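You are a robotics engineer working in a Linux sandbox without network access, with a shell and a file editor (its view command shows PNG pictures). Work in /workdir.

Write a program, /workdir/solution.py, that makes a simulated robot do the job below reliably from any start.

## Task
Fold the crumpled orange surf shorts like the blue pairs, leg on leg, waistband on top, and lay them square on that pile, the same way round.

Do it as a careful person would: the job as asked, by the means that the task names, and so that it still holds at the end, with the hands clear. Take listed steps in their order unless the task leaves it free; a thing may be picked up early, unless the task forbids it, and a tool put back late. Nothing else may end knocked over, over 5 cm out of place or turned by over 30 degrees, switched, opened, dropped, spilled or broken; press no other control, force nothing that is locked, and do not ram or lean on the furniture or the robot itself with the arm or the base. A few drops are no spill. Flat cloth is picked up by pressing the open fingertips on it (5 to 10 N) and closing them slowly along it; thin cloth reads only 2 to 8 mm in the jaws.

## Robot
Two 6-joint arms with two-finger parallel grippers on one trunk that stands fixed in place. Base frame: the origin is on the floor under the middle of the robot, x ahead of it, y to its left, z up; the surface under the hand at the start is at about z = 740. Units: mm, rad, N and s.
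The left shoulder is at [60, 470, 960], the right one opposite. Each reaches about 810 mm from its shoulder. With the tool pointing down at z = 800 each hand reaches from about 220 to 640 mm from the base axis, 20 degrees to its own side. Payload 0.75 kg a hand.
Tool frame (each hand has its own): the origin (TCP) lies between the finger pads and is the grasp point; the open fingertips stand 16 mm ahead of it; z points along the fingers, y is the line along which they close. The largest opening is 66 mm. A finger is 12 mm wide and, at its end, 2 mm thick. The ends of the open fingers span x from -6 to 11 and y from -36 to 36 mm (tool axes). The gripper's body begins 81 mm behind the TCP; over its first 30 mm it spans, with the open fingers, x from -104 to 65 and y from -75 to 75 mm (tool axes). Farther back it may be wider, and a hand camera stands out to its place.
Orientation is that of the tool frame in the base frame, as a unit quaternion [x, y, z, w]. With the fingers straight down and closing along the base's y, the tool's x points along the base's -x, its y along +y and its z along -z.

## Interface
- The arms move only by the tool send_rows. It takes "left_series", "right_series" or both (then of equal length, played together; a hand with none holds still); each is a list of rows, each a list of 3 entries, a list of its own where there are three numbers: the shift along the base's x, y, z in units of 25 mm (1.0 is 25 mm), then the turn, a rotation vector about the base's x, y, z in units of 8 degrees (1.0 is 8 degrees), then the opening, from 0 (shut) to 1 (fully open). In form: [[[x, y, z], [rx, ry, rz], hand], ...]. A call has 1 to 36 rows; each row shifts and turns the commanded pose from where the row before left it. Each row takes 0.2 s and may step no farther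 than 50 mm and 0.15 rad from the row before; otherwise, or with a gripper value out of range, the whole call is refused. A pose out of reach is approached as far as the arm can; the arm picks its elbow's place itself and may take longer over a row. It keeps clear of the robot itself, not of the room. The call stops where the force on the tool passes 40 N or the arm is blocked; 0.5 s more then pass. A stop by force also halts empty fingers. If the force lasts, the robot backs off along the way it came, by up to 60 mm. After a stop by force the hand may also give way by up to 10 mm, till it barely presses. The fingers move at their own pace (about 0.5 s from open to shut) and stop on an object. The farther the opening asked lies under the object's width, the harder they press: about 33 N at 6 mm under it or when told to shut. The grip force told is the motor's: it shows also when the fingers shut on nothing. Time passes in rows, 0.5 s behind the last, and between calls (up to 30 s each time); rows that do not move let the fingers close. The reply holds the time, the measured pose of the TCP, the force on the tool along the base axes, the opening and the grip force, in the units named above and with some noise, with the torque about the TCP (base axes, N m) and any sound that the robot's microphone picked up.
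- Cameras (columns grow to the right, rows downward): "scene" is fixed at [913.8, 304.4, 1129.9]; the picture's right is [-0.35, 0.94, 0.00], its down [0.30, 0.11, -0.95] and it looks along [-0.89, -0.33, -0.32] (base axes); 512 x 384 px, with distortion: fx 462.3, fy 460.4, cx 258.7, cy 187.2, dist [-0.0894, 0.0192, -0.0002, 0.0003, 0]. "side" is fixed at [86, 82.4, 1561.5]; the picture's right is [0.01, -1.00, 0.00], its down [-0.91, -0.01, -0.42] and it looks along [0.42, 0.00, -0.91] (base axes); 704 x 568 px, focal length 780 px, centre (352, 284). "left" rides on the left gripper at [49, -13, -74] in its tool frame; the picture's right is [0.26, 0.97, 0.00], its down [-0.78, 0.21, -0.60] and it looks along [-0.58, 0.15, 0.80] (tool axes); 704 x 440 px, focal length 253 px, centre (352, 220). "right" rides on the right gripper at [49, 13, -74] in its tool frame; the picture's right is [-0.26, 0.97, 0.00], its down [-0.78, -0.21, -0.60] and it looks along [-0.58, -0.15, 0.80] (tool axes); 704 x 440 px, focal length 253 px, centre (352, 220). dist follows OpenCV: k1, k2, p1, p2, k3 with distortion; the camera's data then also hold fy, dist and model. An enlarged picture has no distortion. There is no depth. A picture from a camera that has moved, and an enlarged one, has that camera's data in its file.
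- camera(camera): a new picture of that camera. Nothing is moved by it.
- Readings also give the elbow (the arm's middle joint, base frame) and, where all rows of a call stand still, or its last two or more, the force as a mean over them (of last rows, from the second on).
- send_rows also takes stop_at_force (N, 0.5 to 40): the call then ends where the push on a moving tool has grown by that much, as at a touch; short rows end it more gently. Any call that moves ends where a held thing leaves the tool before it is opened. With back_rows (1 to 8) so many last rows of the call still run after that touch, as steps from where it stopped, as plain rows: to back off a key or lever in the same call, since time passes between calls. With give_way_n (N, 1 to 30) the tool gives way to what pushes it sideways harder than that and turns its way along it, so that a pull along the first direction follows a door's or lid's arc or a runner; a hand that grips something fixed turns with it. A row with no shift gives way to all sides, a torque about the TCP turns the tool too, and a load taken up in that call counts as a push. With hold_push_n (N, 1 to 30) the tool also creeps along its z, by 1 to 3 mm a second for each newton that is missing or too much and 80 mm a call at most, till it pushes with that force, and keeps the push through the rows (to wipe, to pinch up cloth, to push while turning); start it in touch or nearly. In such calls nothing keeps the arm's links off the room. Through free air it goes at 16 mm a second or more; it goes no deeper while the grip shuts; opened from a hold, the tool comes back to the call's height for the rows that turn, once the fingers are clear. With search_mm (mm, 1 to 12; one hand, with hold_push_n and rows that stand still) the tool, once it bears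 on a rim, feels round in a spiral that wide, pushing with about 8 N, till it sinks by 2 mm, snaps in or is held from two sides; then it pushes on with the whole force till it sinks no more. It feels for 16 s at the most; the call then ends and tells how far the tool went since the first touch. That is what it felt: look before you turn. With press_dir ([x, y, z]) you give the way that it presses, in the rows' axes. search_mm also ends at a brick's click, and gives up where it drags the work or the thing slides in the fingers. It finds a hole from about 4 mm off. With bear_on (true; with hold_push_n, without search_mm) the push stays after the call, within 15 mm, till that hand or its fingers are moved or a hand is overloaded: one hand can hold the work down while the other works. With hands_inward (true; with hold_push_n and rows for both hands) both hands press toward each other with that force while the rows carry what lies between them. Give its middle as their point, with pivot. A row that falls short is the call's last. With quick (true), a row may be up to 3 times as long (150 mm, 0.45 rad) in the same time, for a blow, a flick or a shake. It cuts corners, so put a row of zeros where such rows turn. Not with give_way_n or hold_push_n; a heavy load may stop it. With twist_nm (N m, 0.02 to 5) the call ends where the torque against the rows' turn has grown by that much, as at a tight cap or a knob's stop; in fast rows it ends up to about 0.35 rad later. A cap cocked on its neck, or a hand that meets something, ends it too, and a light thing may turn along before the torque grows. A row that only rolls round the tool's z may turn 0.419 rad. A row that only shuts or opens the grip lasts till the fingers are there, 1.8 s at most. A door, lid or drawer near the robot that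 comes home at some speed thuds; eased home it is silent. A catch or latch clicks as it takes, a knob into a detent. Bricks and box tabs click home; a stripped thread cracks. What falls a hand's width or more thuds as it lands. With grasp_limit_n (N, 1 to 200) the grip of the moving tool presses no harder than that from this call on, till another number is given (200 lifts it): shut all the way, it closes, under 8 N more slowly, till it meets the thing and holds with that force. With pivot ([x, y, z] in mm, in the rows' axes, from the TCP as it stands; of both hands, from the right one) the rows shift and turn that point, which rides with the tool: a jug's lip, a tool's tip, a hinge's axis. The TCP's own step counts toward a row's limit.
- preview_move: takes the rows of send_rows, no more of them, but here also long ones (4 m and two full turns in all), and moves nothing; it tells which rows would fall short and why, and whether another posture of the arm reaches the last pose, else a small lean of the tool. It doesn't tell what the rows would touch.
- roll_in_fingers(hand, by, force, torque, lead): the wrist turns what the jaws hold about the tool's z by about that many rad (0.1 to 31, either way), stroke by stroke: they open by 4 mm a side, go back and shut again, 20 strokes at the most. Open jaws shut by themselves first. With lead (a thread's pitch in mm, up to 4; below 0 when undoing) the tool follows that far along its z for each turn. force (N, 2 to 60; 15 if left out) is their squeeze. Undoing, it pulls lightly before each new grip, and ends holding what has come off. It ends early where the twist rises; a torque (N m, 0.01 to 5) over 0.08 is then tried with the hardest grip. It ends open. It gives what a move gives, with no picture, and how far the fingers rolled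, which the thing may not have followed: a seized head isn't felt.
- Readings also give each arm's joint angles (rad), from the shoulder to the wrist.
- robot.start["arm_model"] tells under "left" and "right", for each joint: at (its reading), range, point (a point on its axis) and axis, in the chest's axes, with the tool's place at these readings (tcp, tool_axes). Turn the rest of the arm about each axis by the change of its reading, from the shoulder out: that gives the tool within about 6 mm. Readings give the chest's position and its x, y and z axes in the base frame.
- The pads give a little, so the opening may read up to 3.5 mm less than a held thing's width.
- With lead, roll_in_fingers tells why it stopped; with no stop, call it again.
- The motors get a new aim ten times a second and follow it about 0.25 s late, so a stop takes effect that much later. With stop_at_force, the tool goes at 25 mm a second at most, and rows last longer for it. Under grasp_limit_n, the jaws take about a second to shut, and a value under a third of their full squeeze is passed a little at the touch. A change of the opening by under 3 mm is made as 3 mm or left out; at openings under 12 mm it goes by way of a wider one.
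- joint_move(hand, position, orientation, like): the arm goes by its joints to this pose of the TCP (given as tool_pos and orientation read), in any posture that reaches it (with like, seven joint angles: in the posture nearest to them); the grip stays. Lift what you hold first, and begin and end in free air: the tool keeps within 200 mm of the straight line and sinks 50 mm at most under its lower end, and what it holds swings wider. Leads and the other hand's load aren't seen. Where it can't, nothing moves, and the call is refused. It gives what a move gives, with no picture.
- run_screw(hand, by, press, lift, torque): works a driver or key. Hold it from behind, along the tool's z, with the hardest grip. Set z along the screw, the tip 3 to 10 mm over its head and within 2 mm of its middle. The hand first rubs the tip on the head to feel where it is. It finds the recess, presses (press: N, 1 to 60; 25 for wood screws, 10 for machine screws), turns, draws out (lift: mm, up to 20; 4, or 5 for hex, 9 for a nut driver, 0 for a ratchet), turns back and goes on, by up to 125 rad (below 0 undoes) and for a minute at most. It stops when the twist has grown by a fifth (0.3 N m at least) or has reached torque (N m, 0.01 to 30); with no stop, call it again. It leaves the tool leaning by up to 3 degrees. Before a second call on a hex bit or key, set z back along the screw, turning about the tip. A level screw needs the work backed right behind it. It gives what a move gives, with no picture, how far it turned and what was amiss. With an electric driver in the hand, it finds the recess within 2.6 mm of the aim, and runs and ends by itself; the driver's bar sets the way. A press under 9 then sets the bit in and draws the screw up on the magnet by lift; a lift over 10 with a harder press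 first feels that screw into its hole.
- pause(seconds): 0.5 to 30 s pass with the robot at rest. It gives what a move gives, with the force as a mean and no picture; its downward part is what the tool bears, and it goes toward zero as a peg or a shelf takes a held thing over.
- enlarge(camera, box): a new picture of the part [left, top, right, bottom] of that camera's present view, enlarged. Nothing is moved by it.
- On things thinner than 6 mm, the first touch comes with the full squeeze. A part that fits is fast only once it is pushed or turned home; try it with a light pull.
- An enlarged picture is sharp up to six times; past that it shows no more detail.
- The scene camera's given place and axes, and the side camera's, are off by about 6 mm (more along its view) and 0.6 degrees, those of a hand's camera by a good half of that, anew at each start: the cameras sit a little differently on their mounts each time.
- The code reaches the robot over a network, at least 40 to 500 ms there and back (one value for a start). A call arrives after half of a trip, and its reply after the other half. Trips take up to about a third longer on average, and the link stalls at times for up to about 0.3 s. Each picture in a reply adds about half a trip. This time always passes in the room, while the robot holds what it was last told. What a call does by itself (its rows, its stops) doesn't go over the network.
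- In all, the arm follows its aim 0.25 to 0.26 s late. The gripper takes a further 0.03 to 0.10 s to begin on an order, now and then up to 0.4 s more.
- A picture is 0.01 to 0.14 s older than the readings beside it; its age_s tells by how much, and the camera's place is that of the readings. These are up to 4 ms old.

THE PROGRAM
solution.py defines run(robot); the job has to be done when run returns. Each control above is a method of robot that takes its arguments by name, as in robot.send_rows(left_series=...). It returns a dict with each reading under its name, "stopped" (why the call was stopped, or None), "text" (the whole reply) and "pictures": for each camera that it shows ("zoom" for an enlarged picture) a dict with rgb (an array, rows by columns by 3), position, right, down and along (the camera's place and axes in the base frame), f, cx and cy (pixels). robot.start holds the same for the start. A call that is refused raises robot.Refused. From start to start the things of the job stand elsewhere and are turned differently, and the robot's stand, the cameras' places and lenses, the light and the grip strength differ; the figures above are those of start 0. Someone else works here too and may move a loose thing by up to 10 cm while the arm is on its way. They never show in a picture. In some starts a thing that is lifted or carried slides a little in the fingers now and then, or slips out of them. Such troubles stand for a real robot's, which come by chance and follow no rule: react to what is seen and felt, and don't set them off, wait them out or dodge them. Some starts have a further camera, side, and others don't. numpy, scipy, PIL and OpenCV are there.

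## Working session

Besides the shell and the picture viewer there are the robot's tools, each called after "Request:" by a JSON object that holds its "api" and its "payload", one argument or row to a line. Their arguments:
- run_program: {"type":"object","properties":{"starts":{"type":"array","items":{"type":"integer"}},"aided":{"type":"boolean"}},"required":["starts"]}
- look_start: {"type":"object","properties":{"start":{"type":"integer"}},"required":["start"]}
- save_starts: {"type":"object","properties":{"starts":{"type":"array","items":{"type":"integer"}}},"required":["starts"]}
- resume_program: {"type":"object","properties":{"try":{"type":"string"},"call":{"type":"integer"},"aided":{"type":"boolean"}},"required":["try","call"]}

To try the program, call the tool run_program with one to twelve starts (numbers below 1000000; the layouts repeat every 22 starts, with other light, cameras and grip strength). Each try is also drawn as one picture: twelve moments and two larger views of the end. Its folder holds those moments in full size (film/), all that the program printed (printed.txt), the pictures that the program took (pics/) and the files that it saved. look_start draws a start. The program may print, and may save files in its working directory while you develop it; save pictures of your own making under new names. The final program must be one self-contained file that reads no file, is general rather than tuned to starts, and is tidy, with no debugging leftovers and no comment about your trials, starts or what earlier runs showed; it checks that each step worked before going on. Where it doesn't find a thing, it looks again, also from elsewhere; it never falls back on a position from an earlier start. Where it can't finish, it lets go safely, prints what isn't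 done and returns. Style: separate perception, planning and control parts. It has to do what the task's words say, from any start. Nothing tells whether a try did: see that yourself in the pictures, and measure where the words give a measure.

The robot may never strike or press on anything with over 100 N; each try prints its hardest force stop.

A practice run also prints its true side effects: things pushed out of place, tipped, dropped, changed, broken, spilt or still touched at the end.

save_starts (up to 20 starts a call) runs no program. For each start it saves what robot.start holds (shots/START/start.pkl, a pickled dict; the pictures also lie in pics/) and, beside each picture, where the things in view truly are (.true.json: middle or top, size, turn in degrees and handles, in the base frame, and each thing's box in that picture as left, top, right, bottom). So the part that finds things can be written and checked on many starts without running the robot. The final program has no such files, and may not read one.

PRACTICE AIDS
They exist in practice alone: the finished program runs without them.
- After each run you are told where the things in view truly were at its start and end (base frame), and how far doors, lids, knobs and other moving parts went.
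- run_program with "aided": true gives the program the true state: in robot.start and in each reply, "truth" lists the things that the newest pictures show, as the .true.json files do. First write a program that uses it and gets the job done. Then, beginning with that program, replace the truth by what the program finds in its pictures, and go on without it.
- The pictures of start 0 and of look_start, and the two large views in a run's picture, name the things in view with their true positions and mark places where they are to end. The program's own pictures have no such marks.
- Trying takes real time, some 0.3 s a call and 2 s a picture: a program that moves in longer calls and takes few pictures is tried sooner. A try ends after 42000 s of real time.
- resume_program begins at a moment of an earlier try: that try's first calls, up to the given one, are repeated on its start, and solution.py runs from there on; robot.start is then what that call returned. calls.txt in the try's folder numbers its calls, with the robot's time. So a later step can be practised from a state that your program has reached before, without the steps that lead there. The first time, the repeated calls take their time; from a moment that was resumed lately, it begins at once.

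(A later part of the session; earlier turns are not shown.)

```bash
cd /workdir && ls runs | tail -30; ls runs/032_start1 runs/032_start1/film; cat runs/032_start1/printed.txt; cat rs.py pk.py tools.py lg2.py; cat exp/j9.py | sed -n 75,135p; cat exp/j10b.py
```

```text
022_start12
022_start15
022_start17
022_start18
022_start3
022_start5
022_start6
022_start7
022_start8
023_start7
024_start15
025_start18
026_start6
027_start7
028_start11
029_start7
030_start0
031_start6
032_start1
032_start13
032_start14
032_start15
032_start19
032_start2
032_start20
032_start21
032_start4
032_start6
032_start7
032_start9
runs/032_start1:
calls.txt
film
film.png
log.jsonl
pics
printed.txt
solution.py

runs/032_start1/film:
00_0s.png
01_6s.png
02_17s.png
03_23s.png
04_29s.png
05_34s.png
06_50s.png
07_57s.png
08_63s.png
09_72s.png
10_83s.png
11_88s.png
variant 3; watched -9 6 266 -16; pile err 6 5 , 7 -3 cam 1; | d 19 (-1 1 2) 4.1 shut 42.0 [4.1, 4.5]; up 43.5 [4.1, 4.5]; held 50.5 [4.0, 4.7]; dO 32 dW 15; top err 10 CH 283 554 -45; CH 277.0 559.0 lean 0 2 -1; F 4 6 16 shut 62.6 [6.5, 6.7]; up 64.3 [3.2, 6.5]; hang 66.9 [3.2, 6.3]; [ 42 -152, 46 -174, -85 -237, -93 -226, -249 -182 ] down 71.6 [3.2, 6.3];  pred 42 saw 48 C 26 99 N 211 -103 / 233 -87 6.5 h 203 248 via 107 227 end 9 235
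 pred 18 saw 24 C 11 30 N 250 -78 / 268 -56 6.3 h 110 236 via 59 264 end 10 232
 pred 15 saw 9 C -8 26 N 265 -19 / 261 -15 6.5 h 58 261 via 42 255 end 27 249
 pred 5 saw 6 C -9 21 N 267 -7 / 261 -4 6.3 h 42 258 via 34 253 end 27 248
 pred 6 saw 4 C -11 17 N 268 -4 / 262 1 66.1 
seen -12 314 -18 307 | O0 177 286, O1 194 280, W2 287 170, W3 280 171, N 262 1 top 816 t 87.4; """rs.py RUN cols start[:i,j]... : rectified side pictures with the true corners"""
import sys
from tools import *
run=sys.argv[1]; cols=int(sys.argv[2]); ims=[];labs=[]
x,y,sc=(180,720),(-330,480),1.7
for a in sys.argv[3:]:
    s,*sel=a.split(':'); R=f'runs/{run}_start{s}'; F=sorted(glob.glob(R+'/pics/*side.png'))[1:]
    T=[d for d in map(json.loads,open(R+'/log.jsonl')) if d['tag']=='cam side']
    for i in ([int(k) for k in sel[0].split(',')] if sel else range(len(F))):
        if i>=len(F): continue
        im=rect(load(F[i]),748,x,y,sc)
        for t in T[i].get('truth',[]):
            if t['name'].startswith('orange'):
                for nm,p in zip(['O0','O1','W2','W3','N'],t['own_corners']+[t['neck']]):
                    u=(int((y[1]-p[1])/sc),int((x[1]-p[0])/sc)); cv2.circle(im,u,3,(255,255,0),1); cv2.putText(im,nm,(u[0]+4,u[1]),0,.35,(255,255,0),1)
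        ims.append(im); labs.append(s+' '+F[i][-12:-9])
mont(ims,'tmp/m1.png',cols,ims[0].shape[1],labs)
"""pk.py RUN cols starts: the views from over the pile after the lay, rectified"""
import sys
from tools import *
ims=[];labs=[]
for s in sys.argv[3:]:
    s,*sel=s.split(':'); R=f'runs/{sys.argv[1]}_start{s}'
    F=[f for f in sorted(glob.glob(R+'/pics/*right.png')) if json.load(open(f[:-4]+'.json'))['position'][2]>1150 and int(f[-13:-10])>25]
    for f in ([F[int(i)] for i in sel[0].split(',')] if sel else F):
        ims.append(rect(load(f),785,(210,650),(-640,-130),1.3)); labs.append(s+' '+f[-13:-10])
mont(ims,'tmp/a2.png',int(sys.argv[2]),ims[0].shape[1],labs)
import numpy as np, cv2, json, glob, pickle
from mont import mont
np.set_printoptions(suppress=True,precision=1,linewidth=200)
def load(f):
    p=json.load(open(f[:-4]+'.json'))
    p={k:(np.array(v,float) if isinstance(v,list) else v) for k,v in p.items()}
    p['rgb']=cv2.imread(f)[:,:,::-1].copy(); return p
def proj(p,P):
    d=np.asarray(P,float)-p['position']; z=d@p['along']; z=np.where(z>1,z,np.nan); x=d@p['right']/z; y=d@p['down']/z
    if 'dist' in p:
        k=p['dist']; r=x*x+y*y; s=1+k[0]*r+k[1]*r*r; x,y=x*s,y*s
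    return np.stack([p['cx']+p['f']*x,p['cy']+p.get('fy',p['f'])*y],-1)
def rect(p,z=742,x=(150,950),y=(-750,750),s=1.0,grid=True):
    X,Y=np.meshgrid(np.arange(x[1],x[0],-s),np.arange(y[1],y[0],-s),indexing='ij')
    uv=np.nan_to_num(proj(p,np.stack([X,Y,np.full_like(X,z)],-1)),nan=-10).astype(np.float32)
    im=cv2.remap(p['rgb'],uv[...,0]-.5,uv[...,1]-.5,cv2.INTER_CUBIC)[:,:,::-1].copy()
    if grid: im=drawgrid(im,x,y,s)
    return im
def drawgrid(im,x,y,s):
    for gx in range(int(np.ceil(x[0]/100))*100,x[1],100):
        for gy in range(int(np.ceil(y[0]/100))*100,y[1],100):
            cv2.drawMarker(im,(int((y[1]-gy)/s),int((x[1]-gx)/s)),(255,255,255),cv2.MARKER_CROSS,5)
        cv2.putText(im,str(gx),(2,int((x[1]-gx)/s)+4),0,.4,(255,255,0),1)
    for gy in range(int(np.ceil(y[0]/100))*100,y[1],100): cv2.putText(im,str(gy),(int((y[1]-gy)/s)-12,im.shape[0]-4),0,.4,(255,255,0),1)
    return im
def ray(p,u,v):
    d=p['along']+p['right']*(u-p['cx'])/p['f']+p['down']*(v-p['cy'])/p.get('fy',p['f']); return d/np.linalg.norm(d)
def tri(*obs):
    A=np.zeros((3,3));b=np.zeros(3)
    for p,u,v in obs:
        d=ray(p,u,v); M=np.eye(3)-np.outer(d,d); A+=M; b+=M@p['position']
    x=np.linalg.solve(A,b); return x,[round(float(np.linalg.norm(np.cross(x-p['position'],ray(p,u,v)))),1) for p,u,v in obs]
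"""lg2.py RUN start from to"""
import sys,json,numpy as np
from scipy.spatial.transform import Rotation as Rot
def tip(d,h): return np.array(d[h+'_tool_pos'])+16*Rot.from_quat(d[h+'_orientation']).as_matrix()[:,2]
I=lambda v:' '.join('%.0f'%x for x in v)
last=None
for l in open(f'runs/{sys.argv[1]}_start{sys.argv[2]}/log.jsonl'):
    d=json.loads(l); i=d['call']
    if not int(sys.argv[3])<=i<=int(sys.argv[4]): continue
    s=f"{i} {d['tag']} {d.get('time','')}"; show=False
    if 'left_tool_pos' in d and 'aim' in d:
        show=True
        for h in('left','right'): s+=f" | {I(tip(d,h))} aim {I(d['aim'][h][:6])} o{d[h+'_opening']} F {I(d[h+'_force'])}"
    t=[x for x in d.get('truth',[]) if x['name'].startswith('orange')]
    if t and t[0]['own_corners']+[t[0]['neck']]!=last: t=t[0]; last=t['own_corners']+[t['neck']]; show=True; s+=' || '+', '.join(n+' '+I(p) for n,p in zip(['O0','O1','W2','W3','N'],last))+' top %.0f'%t['top_z']
    if show: print(s)
        t1 = DBG['spy'].tr; inv0, a0 = heap_frame(t0); inv1, a1 = heap_frame(t1); pts = lambda t: t['own_corners'] + [t['neck']]
        print('drag', I(shift[:2]), 'moved', I((np.array(t1['neck']) - t0['neck'])[:2]), 'turn %.0f' % (a1 - a0), 'warp', ', '.join(I(inv1(q) - inv0(p)) for p, q in zip(pts(t0), pts(t1))), end='; '); DBG['t0'] = t1
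    def take_waist(s, w, turn):
        a = s.arms; dx, depth, h = V['neck']; tip = offset(w, turn, 3, -19, 773)
        at = lambda d, z, op=1: spatula(offset(tip, turn, dx, -d, z), turn, 55, op)
        a.move((1, at(-45, 835)), quick=True); a.move((3, at(-32, 782))); view = a.look(LEFT)
        first = tip; tip = find_band_corner(view, tip, turn, 35)
        z0 = a.feel_table(at(-32, 757)); pass
        tip = find_band_corner(view, at_height(tip, z0 + BAND_HEIGHT), turn, 25); z = z0 + h; t0 = a.reading['time']
        lag = a.creep([at(-30, z - 14), at(-24, z - 7), at(-18, z - 3), at(-12, z)])
        second = tip; tip = find_band_corner(a.look(LEFT), tip, turn, 15); pass
        lag = a.creep([at(-6, z)], lag); pass
        for d in (depth, depth + 9):
            a.move((2, at(d / 2, z).moved(lag)), (2, at(d, z + 1).moved(lag))); got = (a.tip(LEFT) - at(d, z).tip); a.picture(LEFT)
            a.move((2, at(d, z + 7, .4).moved(lag)), (2, at(d, z + 13, 0).moved(lag)), (1, at(d, z + 14, 0).moved(lag))); print('| d', d, '(' + I(got) + ')', a.opening(LEFT), end=' ')
            if a.opening(LEFT) > 3.2 or d > depth: break
            z -= 4; a.move((2, at(d, z + 2).moved(lag)), (3, at(-8, z - 2).moved(lag)))
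    def leg_on_leg(s):
        s.draw_nearer()
        a = s.arms; h = s.heap
        w = a.home_in(LEFT, WAIST_TIP, h.waist, h.turn); NOTE['waist'] = w
        G = a.close_in([hems_grasp(h.hems, h.turn)]); h = Heap(w, NOTE['hems']); CHECK_HEAP(s, [0] + G)
        s.take_waist(w, h.turn)
        a.pinch(G); SAY('shut')
        x0 = s.pile.near[0] + 25; yr = max(-105, s.pile.near[1] + 70) - 178; l, r = a.aim[LEFT], a.aim[RIGHT]; over = 25 * (yr < s.pile.near[1] + 30); y = yr + V['span'] / 2
        def at(x, z, yaw, lean, span=V['span']):
            p, q = both_hands(np.array([x0 + x, y, z]), 90, span, Pose(LEFT, UP, yaw), Pose(RIGHT, UP, 85)); return p.leaning(-90, lean), q.moved(over * UP)
        a.move((4, l.moved(90 * UP), r.moved(110 * UP)), (1, *at(250, 1150, -90, 45, 400)), (3, *at(385, 1085, -90, 45)), (3, *at(350, 1000, -90, 45)), (8, *at(85, 815, -70, 45)), (4, *at(0, 760, -45, 45))); SAY('held')
        l, r = a.aim[LEFT], a.aim[RIGHT]
        a.move((1, l.moved(4 * UP, opening=.35), r.moved(2 * UP, opening=.6)), (2, l.moved([0, 25, 15], opening=.35), r.moved(8 * UP, opening=.6)), (2, l.moved([0, 60, 80], opening=.35), r.moved(90 * UP, opening=.6)))
        a.move((1, TABLE_VIEW, Pose(RIGHT, np.array([330., -330, 980]), 60)), quick=True)
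        s.middle = np.array([x0 + 100, y, 752]); CHECKPOINT(s, 'half')
    def take_across(s):
        rim = outline(s.arms.look(LEFT, s.table_turn), orange, s.middle, 150)
        a = s.arms; x0 = rim[:, 0].min(); top = rim[(rim[:, 0] > x0 + 50) & (rim[:, 0] < x0 + 140), 1].max(); k = top - V['u']
        cut = lambda y: rim[np.abs(rim[:, 1] - y) < 8, 0]; C, H = np.array([cut(k).min(), k, 750]), np.array([cut(k - V['du']).max(), k - V['du'], 750]); CHECK_HALF(s, top, C, H)
        G = a.close_in([centre_grasp(C), hip_grasp(H)]); print('CH', NOTE['C'][0].round(), NOTE['H'][0].round(), 'lean', I([G[1].pose.yaw, G[1].pose.out, G[1].pose.across]), end='; ')
        a.pinch(G); print('F', I(a.reading['right_force']), end=' '); SAY('shut')
        return flat_distance(a.aim[LEFT].tip, a.aim[RIGHT].tip)
    def lay(s, d):
        a = s.arms; d -= V['slack']; l, r = a.aim[LEFT], a.aim[RIGHT]; P = s.pile; x = P.near[0] + 45; t = P.turn
        def hands(c, alpha, low=0):
            while not Pose(LEFT, c, 0).reachable(): c = c + [0, 2, 0]
            return Pose(LEFT, c, alpha, opening=0), Pose(RIGHT, c + d * heading(alpha - 90) + (25 - low) * heading(alpha) - low * UP, alpha - 90, opening=0).leaning(alpha, 25 - low)
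        at = lambda y, z, alpha=90, low=25: hands(np.array([x, y, z]), alpha, low)
        way = (l.tip - r.tip) * [1, 1, 0] / (d + V['slack']); a.move((2, l.moved(22 * UP), r.moved(way * V['slack'] + 28 * UP)), (3, l.moved(75 * UP), r.moved(way * V['slack'] + 80 * UP))); SAY('up')
        a.move((3, *hands(at_height(l.tip + [10, 30, 0], 880), 90, 25)), (5, *at(55, 1030)), (2, *at(65, 1010))); SAY('hang'); WHERE(s)
        z = V['hz']; y1 = P.near[1]; al = V['free']
        a.move((2, *at(45, 975)), (6, *at(-100, 900, 90, 20)), (3, *at((y1 - 100) / 2, z + 30, 85, 10)), (4, *hands(P.place(62, -22, z + 10), t + 72)), (4, *hands(P.place(62, -5, z - 10), t + al))); SAY('down')
        l, r = a.aim[LEFT].but(out=0), a.aim[RIGHT]; pass
        a.move((2, l.moved([0, 3, 0], opening=.35)), (2, l.moved([-25, 40, 25], opening=.35)), (2, l.moved([-45, 125, 90], opening=.35)))
        a.move((1, Pose(LEFT, P.place(0, -230, 1130), -25).pointing_at(P.place(60, 60, 770))), quick=True)
        here = P.measure(r.tip); alpha = al + 5
        for n, goal in enumerate([(here[0] - 15, 190), (here[0] - 60, V['wide']), (110, (V['wide'] + 245) / 2), (32, 245)]):
            goal = np.array(goal, float); legs = []; count = int(np.linalg.norm(goal - here) / 22) + 1; step = (goal - here) / count
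            for _ in range(count):
                here = here + step; alpha -= np.degrees(np.linalg.norm(step) / 150 * np.sin(np.radians(alpha + 45) - np.arctan2(step[1], -step[0])))
                legs.append((1, Pose(RIGHT, P.place(*here, V['tz']), t + alpha - 90, opening=0).leaning(t + alpha, np.clip((here[0] - 60) / 6, 0, 30)).in_reach()))
            a.move(*legs)
            if n == 2: print(a.opening(RIGHT), end=' '); WHERE(s)
        h = a.aim[RIGHT].but(tip=P.place(28, 245, 792))

def offset(point, turn, ahead, left, z):
    return at_height(point + ahead * heading(turn) + left * heading(turn + 90), z)

def spatula(point, turn, lean, opening):
    """The left hand with its lower fingertip at the point."""
    up = np.cos(np.radians(lean)) * heading(turn - 90) + np.sin(np.radians(lean)) * UP
    return Pose(LEFT, point + 33 * opening * up, turn, opening=opening).leaning(turn - 90, lean)

def waist_tip(view, guess, turn):
    seen = WAIST_TIP.close_up(view, guess, turn); rim = rim_near(view, orange, seen, 70); side = heading(turn + 90)
    return seen + (12 - (seen - farthest(rim, turn + 90)) @ side) * side

def hems_grasp(tip, turn):
    pose = Pose(RIGHT, offset(tip, turn, 25, 2, 733), turn + 15)
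    rake = np.zeros(3)
    lv = pose.level()
    if np.hypot(lv.out, lv.across) <= V['lvl'] and abs(lv.yaw - pose.yaw) < 1: pose = lv
    else:
        pose = pose.moved(heading(turn + 105) * V['rake'][0]).in_reach()
        slope = abs(pose.axes[2, 1]); rake = heading(turn + 105) * V['rake'][1] * min(1, slope / .3) - 31 * slope * UP
        pose = pose.but(out=pose.moved(rake).in_reach().out).moved((33 * slope + 1) * UP)
    def correct(view):
        seen = HEM_TIPS.close_up(view, tip, turn); NOTE['hems'] = seen
        return None if seen is None else hems_grasp(seen, turn)
    return Grasp(pose, slanted(pose), rake, correct)

def edge_point(view, guess, facing):
    """Where the cloth's edge crosses the line through the guess along that heading."""
    rim = rim_near(view, orange, guess, 75)
    if rim is None: return None
    rim = rim[np.abs((rim - guess) @ heading(facing + 90)) < 10]
    return None if not len(rim) else guess + ((rim - guess) @ heading(facing)).max() * heading(facing)

def centre_grasp(edge):
    pose = Pose(LEFT, at_height(edge + [12, 0, 0], 731), 90, opening=.7).level()
    def correct(view):
        seen = edge_point(view, edge, 180); NOTE['C'] = seen
        return None if seen is None else centre_grasp(seen)
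    return Grasp(pose, slanted(pose), 10 * heading(pose.yaw - 90), correct)

def hip_grasp(edge):
    pose = Pose(RIGHT, at_height(edge - [V['inset'], 0, 0], V['press']), 0).level()
    def correct(view):
        seen = edge_point(view, edge, 0); NOTE['H'] = seen
        return None if seen is None else hip_grasp(seen)
    return Grasp(pose, pose.axes[:, 2] - 0.3 * UP, correct=correct)

TABLE_VIEW = Pose(LEFT, np.array([250., 400, 1200]), -25).pointing_at(np.array([290., 60, 760]))
def pile_view(pile):
    return Pose(RIGHT, pile.place(-95, 158, 1200), 15).pointing_at(pile.place(25, 118, 760))

class Job:
    def __init__(s, robot): s.arms = Arms(robot); s.robot = robot
    def survey(s):
        a = s.arms; guess = Pile(np.array([295., -220, 764]), np.array([573., -220, 770]))
        a.move((1, TABLE_VIEW, pile_view(guess)), quick=True)
        pics = {h: a.picture(h) for h in HANDS}
        for h in HANDS: a.mount[h] = mount_shift(h, [pics[h], s.robot.start['pictures'][h]])
        s.first = pics[LEFT]; s.view = View(pics[LEFT], a.mount[LEFT]); s.heap = find_heap(s.view, np.array([450., 110, 0]))
        pile = find_pile(View(pics[RIGHT], a.mount[RIGHT]), guess.place(139, 158, 0)); found = []
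        for mark, g in ((PILE_NEAR, pile.near), (PILE_FAR, pile.far)):
            found.append(a.home_in(RIGHT, mark, a.home_in(RIGHT, mark, g, 0), 0, 55))
        s.pile = Pile(*found); a.table_edge = s.pile.near[0] - 60; s.over = pile_view(s.pile); a.move((1, s.over), quick=True); v = a.look(RIGHT); pile = find_pile(v, s.pile.place(139, 158, 0))
        s.pile_turn = v.turn_onto([pile.near, pile.far], found); CHECK_PILE(s, pile)
    def draw_nearer(s):
        a = s.arms; h = s.heap; found = [a.home_in(LEFT, HEM_TIPS, h.hems, h.turn)]; print('' if found[0] is not None else 'NO HEMS', end=''); found.append(a.home_in(LEFT, WAIST_TIP, h.waist + found[0] - h.hems, h.turn))
        s.table_turn = s.view.turn_onto([h.hems, h.waist], found); s.view = View(s.first, a.mount[LEFT], s.table_turn, a.table_edge); h = s.heap = Heap(found[1], found[0]); s.turn0 = s.table_turn
        if flat_distance(h.hems, SHOULDER[RIGHT]) < 622: return
        x = np.clip(h.hems[0], 300, 325); goal = np.array([x, -470 + np.sqrt(560 ** 2 - (x - 60) ** 2), h.hems[2]]); shift = goal - h.hems
        px, py, z = V['drag']; p = Pose(LEFT, offset(h.hems, h.turn, px - 283, py - 86, z), 90).level(); q = p.moved(shift).level(); n = int(np.linalg.norm(shift) / 20) + 1
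        t0 = DBG['spy'].tr; a.move((1, p.moved(130 * UP)), quick=True)
        a.move((2, p.moved(50 * UP)), (4, p), (n, q), (1, q.moved(4 * UP)), (3, q.moved(90 * UP))); a.move((1, TABLE_VIEW), quick=True)
        s.view = a.look(LEFT, s.table_turn); s.heap = find_heap(s.view, offset(goal, h.turn, 160, 40, 0)); TRUTH('side' if 'side' in s.robot.start['pictures'] else 'scene')
        t1 = DBG['spy'].tr; inv0, a0 = heap_frame(t0); inv1, a1 = heap_frame(t1); pts = lambda t: t['own_corners'] + [t['neck']]
        print('drag', I(shift[:2]), 'moved', I((np.array(t1['neck']) - t0['neck'])[:2]), 'turn %.0f' % (a1 - a0), 'warp', ', '.join(I(inv1(q) - inv0(p)) for p, q in zip(pts(t0), pts(t1))), end='; '); DBG['t0'] = t1
    def take_waist(s, w, turn):
        a = s.arms; dx, depth, h = V['neck']; tip = offset(w, turn, 3, -19, 773)
        at = lambda d, z, op=1: spatula(offset(tip, turn, dx, -d, z), turn, 55, op)
        a.move((1, at(-45, 835)), quick=True); a.move((3, at(-32, 782))); view = a.look(LEFT)
        first = tip; tip = find_band_corner(view, tip, turn, 35)
        z0 = a.feel_table(at(-32, 757)); pass
        tip = find_band_corner(view, at_height(tip, z0 + BAND_HEIGHT), turn, 25); z = z0 + h; t0 = a.reading['time']
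        lag = a.creep([at(-30, z - 14), at(-24, z - 7), at(-18, z - 3), at(-12, z)])
        second = tip; tip = find_band_corner(a.look(LEFT), tip, turn, 15); pass
        lag = a.creep([at(-6, z)], lag); pass
        for d in (depth, depth + 9):
            a.move((2, at(d / 2, z).moved(lag)), (2, at(d, z + 1).moved(lag))); got = (a.tip(LEFT) - at(d, z).tip); a.picture(LEFT)
            a.move((2, at(d, z + 7, .4).moved(lag)), (2, at(d, z + 13, 0).moved(lag)), (1, at(d, z + 14, 0).moved(lag))); print('| d', d, '(' + I(got) + ')', a.opening(LEFT), end=' ')
            if a.opening(LEFT) > 3.2 or d > depth: break
            z -= 4; a.move((2, at(d, z + 2).moved(lag)), (3, at(-8, z - 2).moved(lag)))
    def leg_on_leg(s):
        s.draw_nearer()
        a = s.arms; h = s.heap
        w = a.home_in(LEFT, WAIST_TIP, h.waist, h.turn); NOTE['waist'] = w
        G = a.close_in([hems_grasp(h.hems, h.turn)]); h = Heap(w, NOTE['hems']); CHECK_HEAP(s, [0] + G)
        s.take_waist(w, h.turn)
        a.pinch(G); SAY('shut'); CHECKPOINT(s, 'grip')
    def draw_out(s):
        a = s.arms; x0 = s.pile.near[0] + 25; yr = max(-105, s.pile.near[1] + 70) - 178; l, r = a.aim[LEFT], a.aim[RIGHT]; over = 25 * (yr < s.pile.near[1] + 30); y = yr + V['span'] / 2
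        def at(x, z, yaw, dy=0, more=0, ryaw=85):
            p, q = both_hands(np.array([x0 + x, y + dy, z]), 90, V['span'] + more, Pose(LEFT, UP, yaw), Pose(RIGHT, UP, ryaw)); return p.leaning(-90, 45), q.moved(over * UP)
        a.move((4, l.moved(90 * UP), r.moved(110 * UP)), (1, *at(250, 1150, -90, 0, -22)))
        for dys, more, ryaw in [((0, 0, 0), 0, 85), ((-80, -25, 0), 0, 85), ((-70, -70, -60), 0, 85), ((0, 0, 60), 0, 85), ((0, 0, 0), 0, 45), ((0, 0, 0), 25, 85)]:
            if dys[2] > 0: dys = (0, 0, 0, 70)
            a.move((5, *at(385, 1085, -90, dys[0], 0, ryaw)), (3, *at(350, 1000, -90, dys[0], 0, ryaw)), (8, *at(85, 815, -70, dys[1], more * .7, ryaw)), (4, *at(10 * (dys[2] != 0), 765, -45, dys[2], more, ryaw)), (3, *at(0, 760, -45, dys[3] if len(dys) > 3 else 0, more, ryaw)))
            TRUTH('side'); t = DBG['spy'].tr; print(a.opening(LEFT), a.opening(RIGHT), I(np.subtract(t['own_corners'][0], t['neck'])), ',', I(np.subtract(t['own_corners'][1], t['neck'])), end='; ')
            if not more: a.move((5, *at(120, 1000, -70, 0, -10)))
        l, r = a.aim[LEFT], a.aim[RIGHT]
        a.move((1, l.moved(4 * UP, opening=.35), r.moved(2 * UP, opening=.6)), (2, l.moved([0, 25, 15], opening=.35), r.moved(8 * UP, opening=.6)), (2, l.moved([0, 60, 80], opening=.35), r.moved(90 * UP, opening=.6)))
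        a.move((1, TABLE_VIEW, Pose(RIGHT, np.array([330., -330, 980]), 60)), quick=True)
        s.middle = np.array([x0 + 100, y, 752]); CHECKPOINT(s, 'half')
    def take_across(s):
        rim = outline(s.arms.look(LEFT, s.table_turn), orange, s.middle, 150)
        a = s.arms; x0 = rim[:, 0].min(); top = rim[(rim[:, 0] > x0 + 50) & (rim[:, 0] < x0 + 140), 1].max(); k = top - V['u']
        cut = lambda y: rim[np.abs(rim[:, 1] - y) < 8, 0]; C, H = np.array([cut(k).min(), k, 750]), np.array([cut(k - V['du']).max(), k - V['du'], 750]); CHECK_HALF(s, top, C, H)
        G = a.close_in([centre_grasp(C), hip_grasp(H)]); print('CH', NOTE['C'][0].round(), NOTE['H'][0].round(), 'lean', I([G[1].pose.yaw, G[1].pose.out, G[1].pose.across]), end='; ')
        a.pinch(G); print('F', I(a.reading['right_force']), end=' '); SAY('shut')
        return flat_distance(a.aim[LEFT].tip, a.aim[RIGHT].tip)
    def lay(s, d):
        a = s.arms; d -= V['slack']; l, r = a.aim[LEFT], a.aim[RIGHT]; P = s.pile; x = P.near[0] + 45; t = P.turn
        def hands(c, alpha, low=0):
            while not Pose(LEFT, c, 0).reachable(): c = c + [0, 2, 0]
            return Pose(LEFT, c, alpha, opening=0), Pose(RIGHT, c + d * heading(alpha - 90) + (25 - low) * heading(alpha) - low * UP, alpha - 90, opening=0).leaning(alpha, 25 - low)
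        at = lambda y, z, alpha=90, low=25: hands(np.array([x, y, z]), alpha, low)
        way = (l.tip - r.tip) * [1, 1, 0] / (d + V['slack']); a.move((2, l.moved(22 * UP), r.moved(way * V['slack'] + 28 * UP)), (3, l.moved(75 * UP), r.moved(way * V['slack'] + 80 * UP))); SAY('up')
        a.move((3, *hands(at_height(l.tip + [10, 30, 0], 880), 90, 25)), (5, *at(55, 1030)), (2, *at(65, 1010))); SAY('hang'); WHERE(s)
        z = V['hz']; y1 = P.near[1]; al = V['free']
        a.move((2, *at(45, 975)), (6, *at(-100, 900, 90, 20)), (3, *at((y1 - 100) / 2, z + 30, 85, 10)), (4, *hands(P.place(62, -22, z + 10), t + 72)), (4, *hands(P.place(62, -5, z - 10), t + al))); SAY('down')
        l, r = a.aim[LEFT].but(out=0), a.aim[RIGHT]; pass
        a.move((2, l.moved([0, 3, 0], opening=.35)), (2, l.moved([-25, 40, 25], opening=.35)), (2, l.moved([-45, 125, 90], opening=.35)))
        a.move((1, Pose(LEFT, P.place(0, -230, 1130), -25).pointing_at(P.place(60, 60, 770))), quick=True)
        here = P.measure(r.tip); alpha = al + 5
        for n, goal in enumerate([(here[0] - 15, 190), (here[0] - 60, V['wide']), (110, (V['wide'] + 245) / 2), (32, 245)]):
            goal = np.array(goal, float); legs = []; count = int(np.linalg.norm(goal - here) / 22) + 1; step = (goal - here) / count
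            for _ in range(count):
                here = here + step; alpha -= np.degrees(np.linalg.norm(step) / 150 * np.sin(np.radians(alpha + 45) - np.arctan2(step[1], -step[0])))
                legs.append((1, Pose(RIGHT, P.place(*here, V['tz']), t + alpha - 90, opening=0).leaning(t + alpha, np.clip((here[0] - 60) / 6, 0, 30)).in_reach()))
            a.move(*legs)
            if n == 2: print(a.opening(RIGHT), end=' '); WHERE(s)
        h = a.aim[RIGHT].but(tip=P.place(28, 245, 792))
        a.move((2, h), (2, h.moved([-6, 0, 2], opening=.45)), (3, h.moved([-12, 0, 70], opening=.45)))
        a.move((1, s.over), quick=True)
    def packet(s):
        rim = outline(s.arms.look(RIGHT, s.pile_turn), orange, s.pile.place(120, 140, 782), 100); CHECK_PACKET(s, rim); return rim
    def tug(s, name, guess, facing, goal, swing=0):
        a = s.arms
        def grasp(p):
            n = heading(facing); pose = Pose(RIGHT, at_height(p - 14 * n, V['tz']), facing + 90, opening=.7).level()
            def correct(view):
                if name == 'O': rim = rim_near(view, orange, at_height(guess, 783), 45); seen = None if rim is None else farthest(rim, facing)
                else: seen = edge_point(view, at_height(p, 783), facing)
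                NOTE['tug'] = seen; return None if seen is None else grasp(seen)
            return Grasp(pose, slanted(pose), -12 * n, correct)
        G = a.close_in([grasp(guess)])
        if G is None: print('no', name, end='; '); return
        a.pinch(G); print('\n ', name, I(s.pile.measure(NOTE['tug'])), 'grip', a.opening(RIGHT), end=' '); p = a.aim[RIGHT]
        q = p.but(tip=at_height(goal - 24 * heading(facing + swing), 783), yaw=p.yaw + swing); n = int(flat_distance(p.tip, q.tip) / 15) + 2
        a.move((2, p.but(tip=at_height(p.tip, 800))), (n, q.moved(17 * UP)), (2, q)); print(a.opening(RIGHT), end=' ')
        a.move((2, q.moved(5 * heading(facing + swing), opening=.45)), (2, q.moved(25 * heading(facing + swing) + 50 * UP, opening=.45))); a.move((1, s.over), quick=True); s.packet()
    def correct(s):
        T = lambda: [np.array(q) for q in DBG['spy'].tr['own_corners'] + [DBG['spy'].tr['neck']]]; P = s.pile; t = P.turn
        o = max(T()[:2], key=lambda q: q @ heading(-55)); s.tug('O', o, t - 55, P.place(195, 305, 0))
        for name, share, across in V['tugs']:
            c = T(); w = (c[2] + c[3]) / 2; n = c[4]; skew = wrap(angle_of(n - w) - 90 - t)
            s.tug(name, n + share * (w - n), t + skew, P.place(276, across, 0), -skew)

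def WHERE(s):
    s.arms.picture(LEFT); t = DBG['spy'].tr; p = true_pile()
    print('[', ', '.join(I(p.measure(np.array(q))) for q in t['own_corners'] + [t['neck']]), 'z', I([q[2] for q in t['own_corners'][:2]]), '] ')

def run(robot):
    job = Job(SPY(robot)); DEBUG(job); at = RESTORE(job)
    if not at: job.survey(); job.leg_on_leg()
    if at != 'half':
        job.draw_out()
        if not GOOD_HALF() or at: return
    job.lay(job.take_across()); job.packet()

def variant_values(k):
    return dict(neck=(5, 19, 24.5), lvl=26, rake=(0, 14), u=240, span=422, drag=(415, 100, 737), inset=56, du=40, press=718, slack=15, hz=830, tz=805, free=55, wide=255)
```

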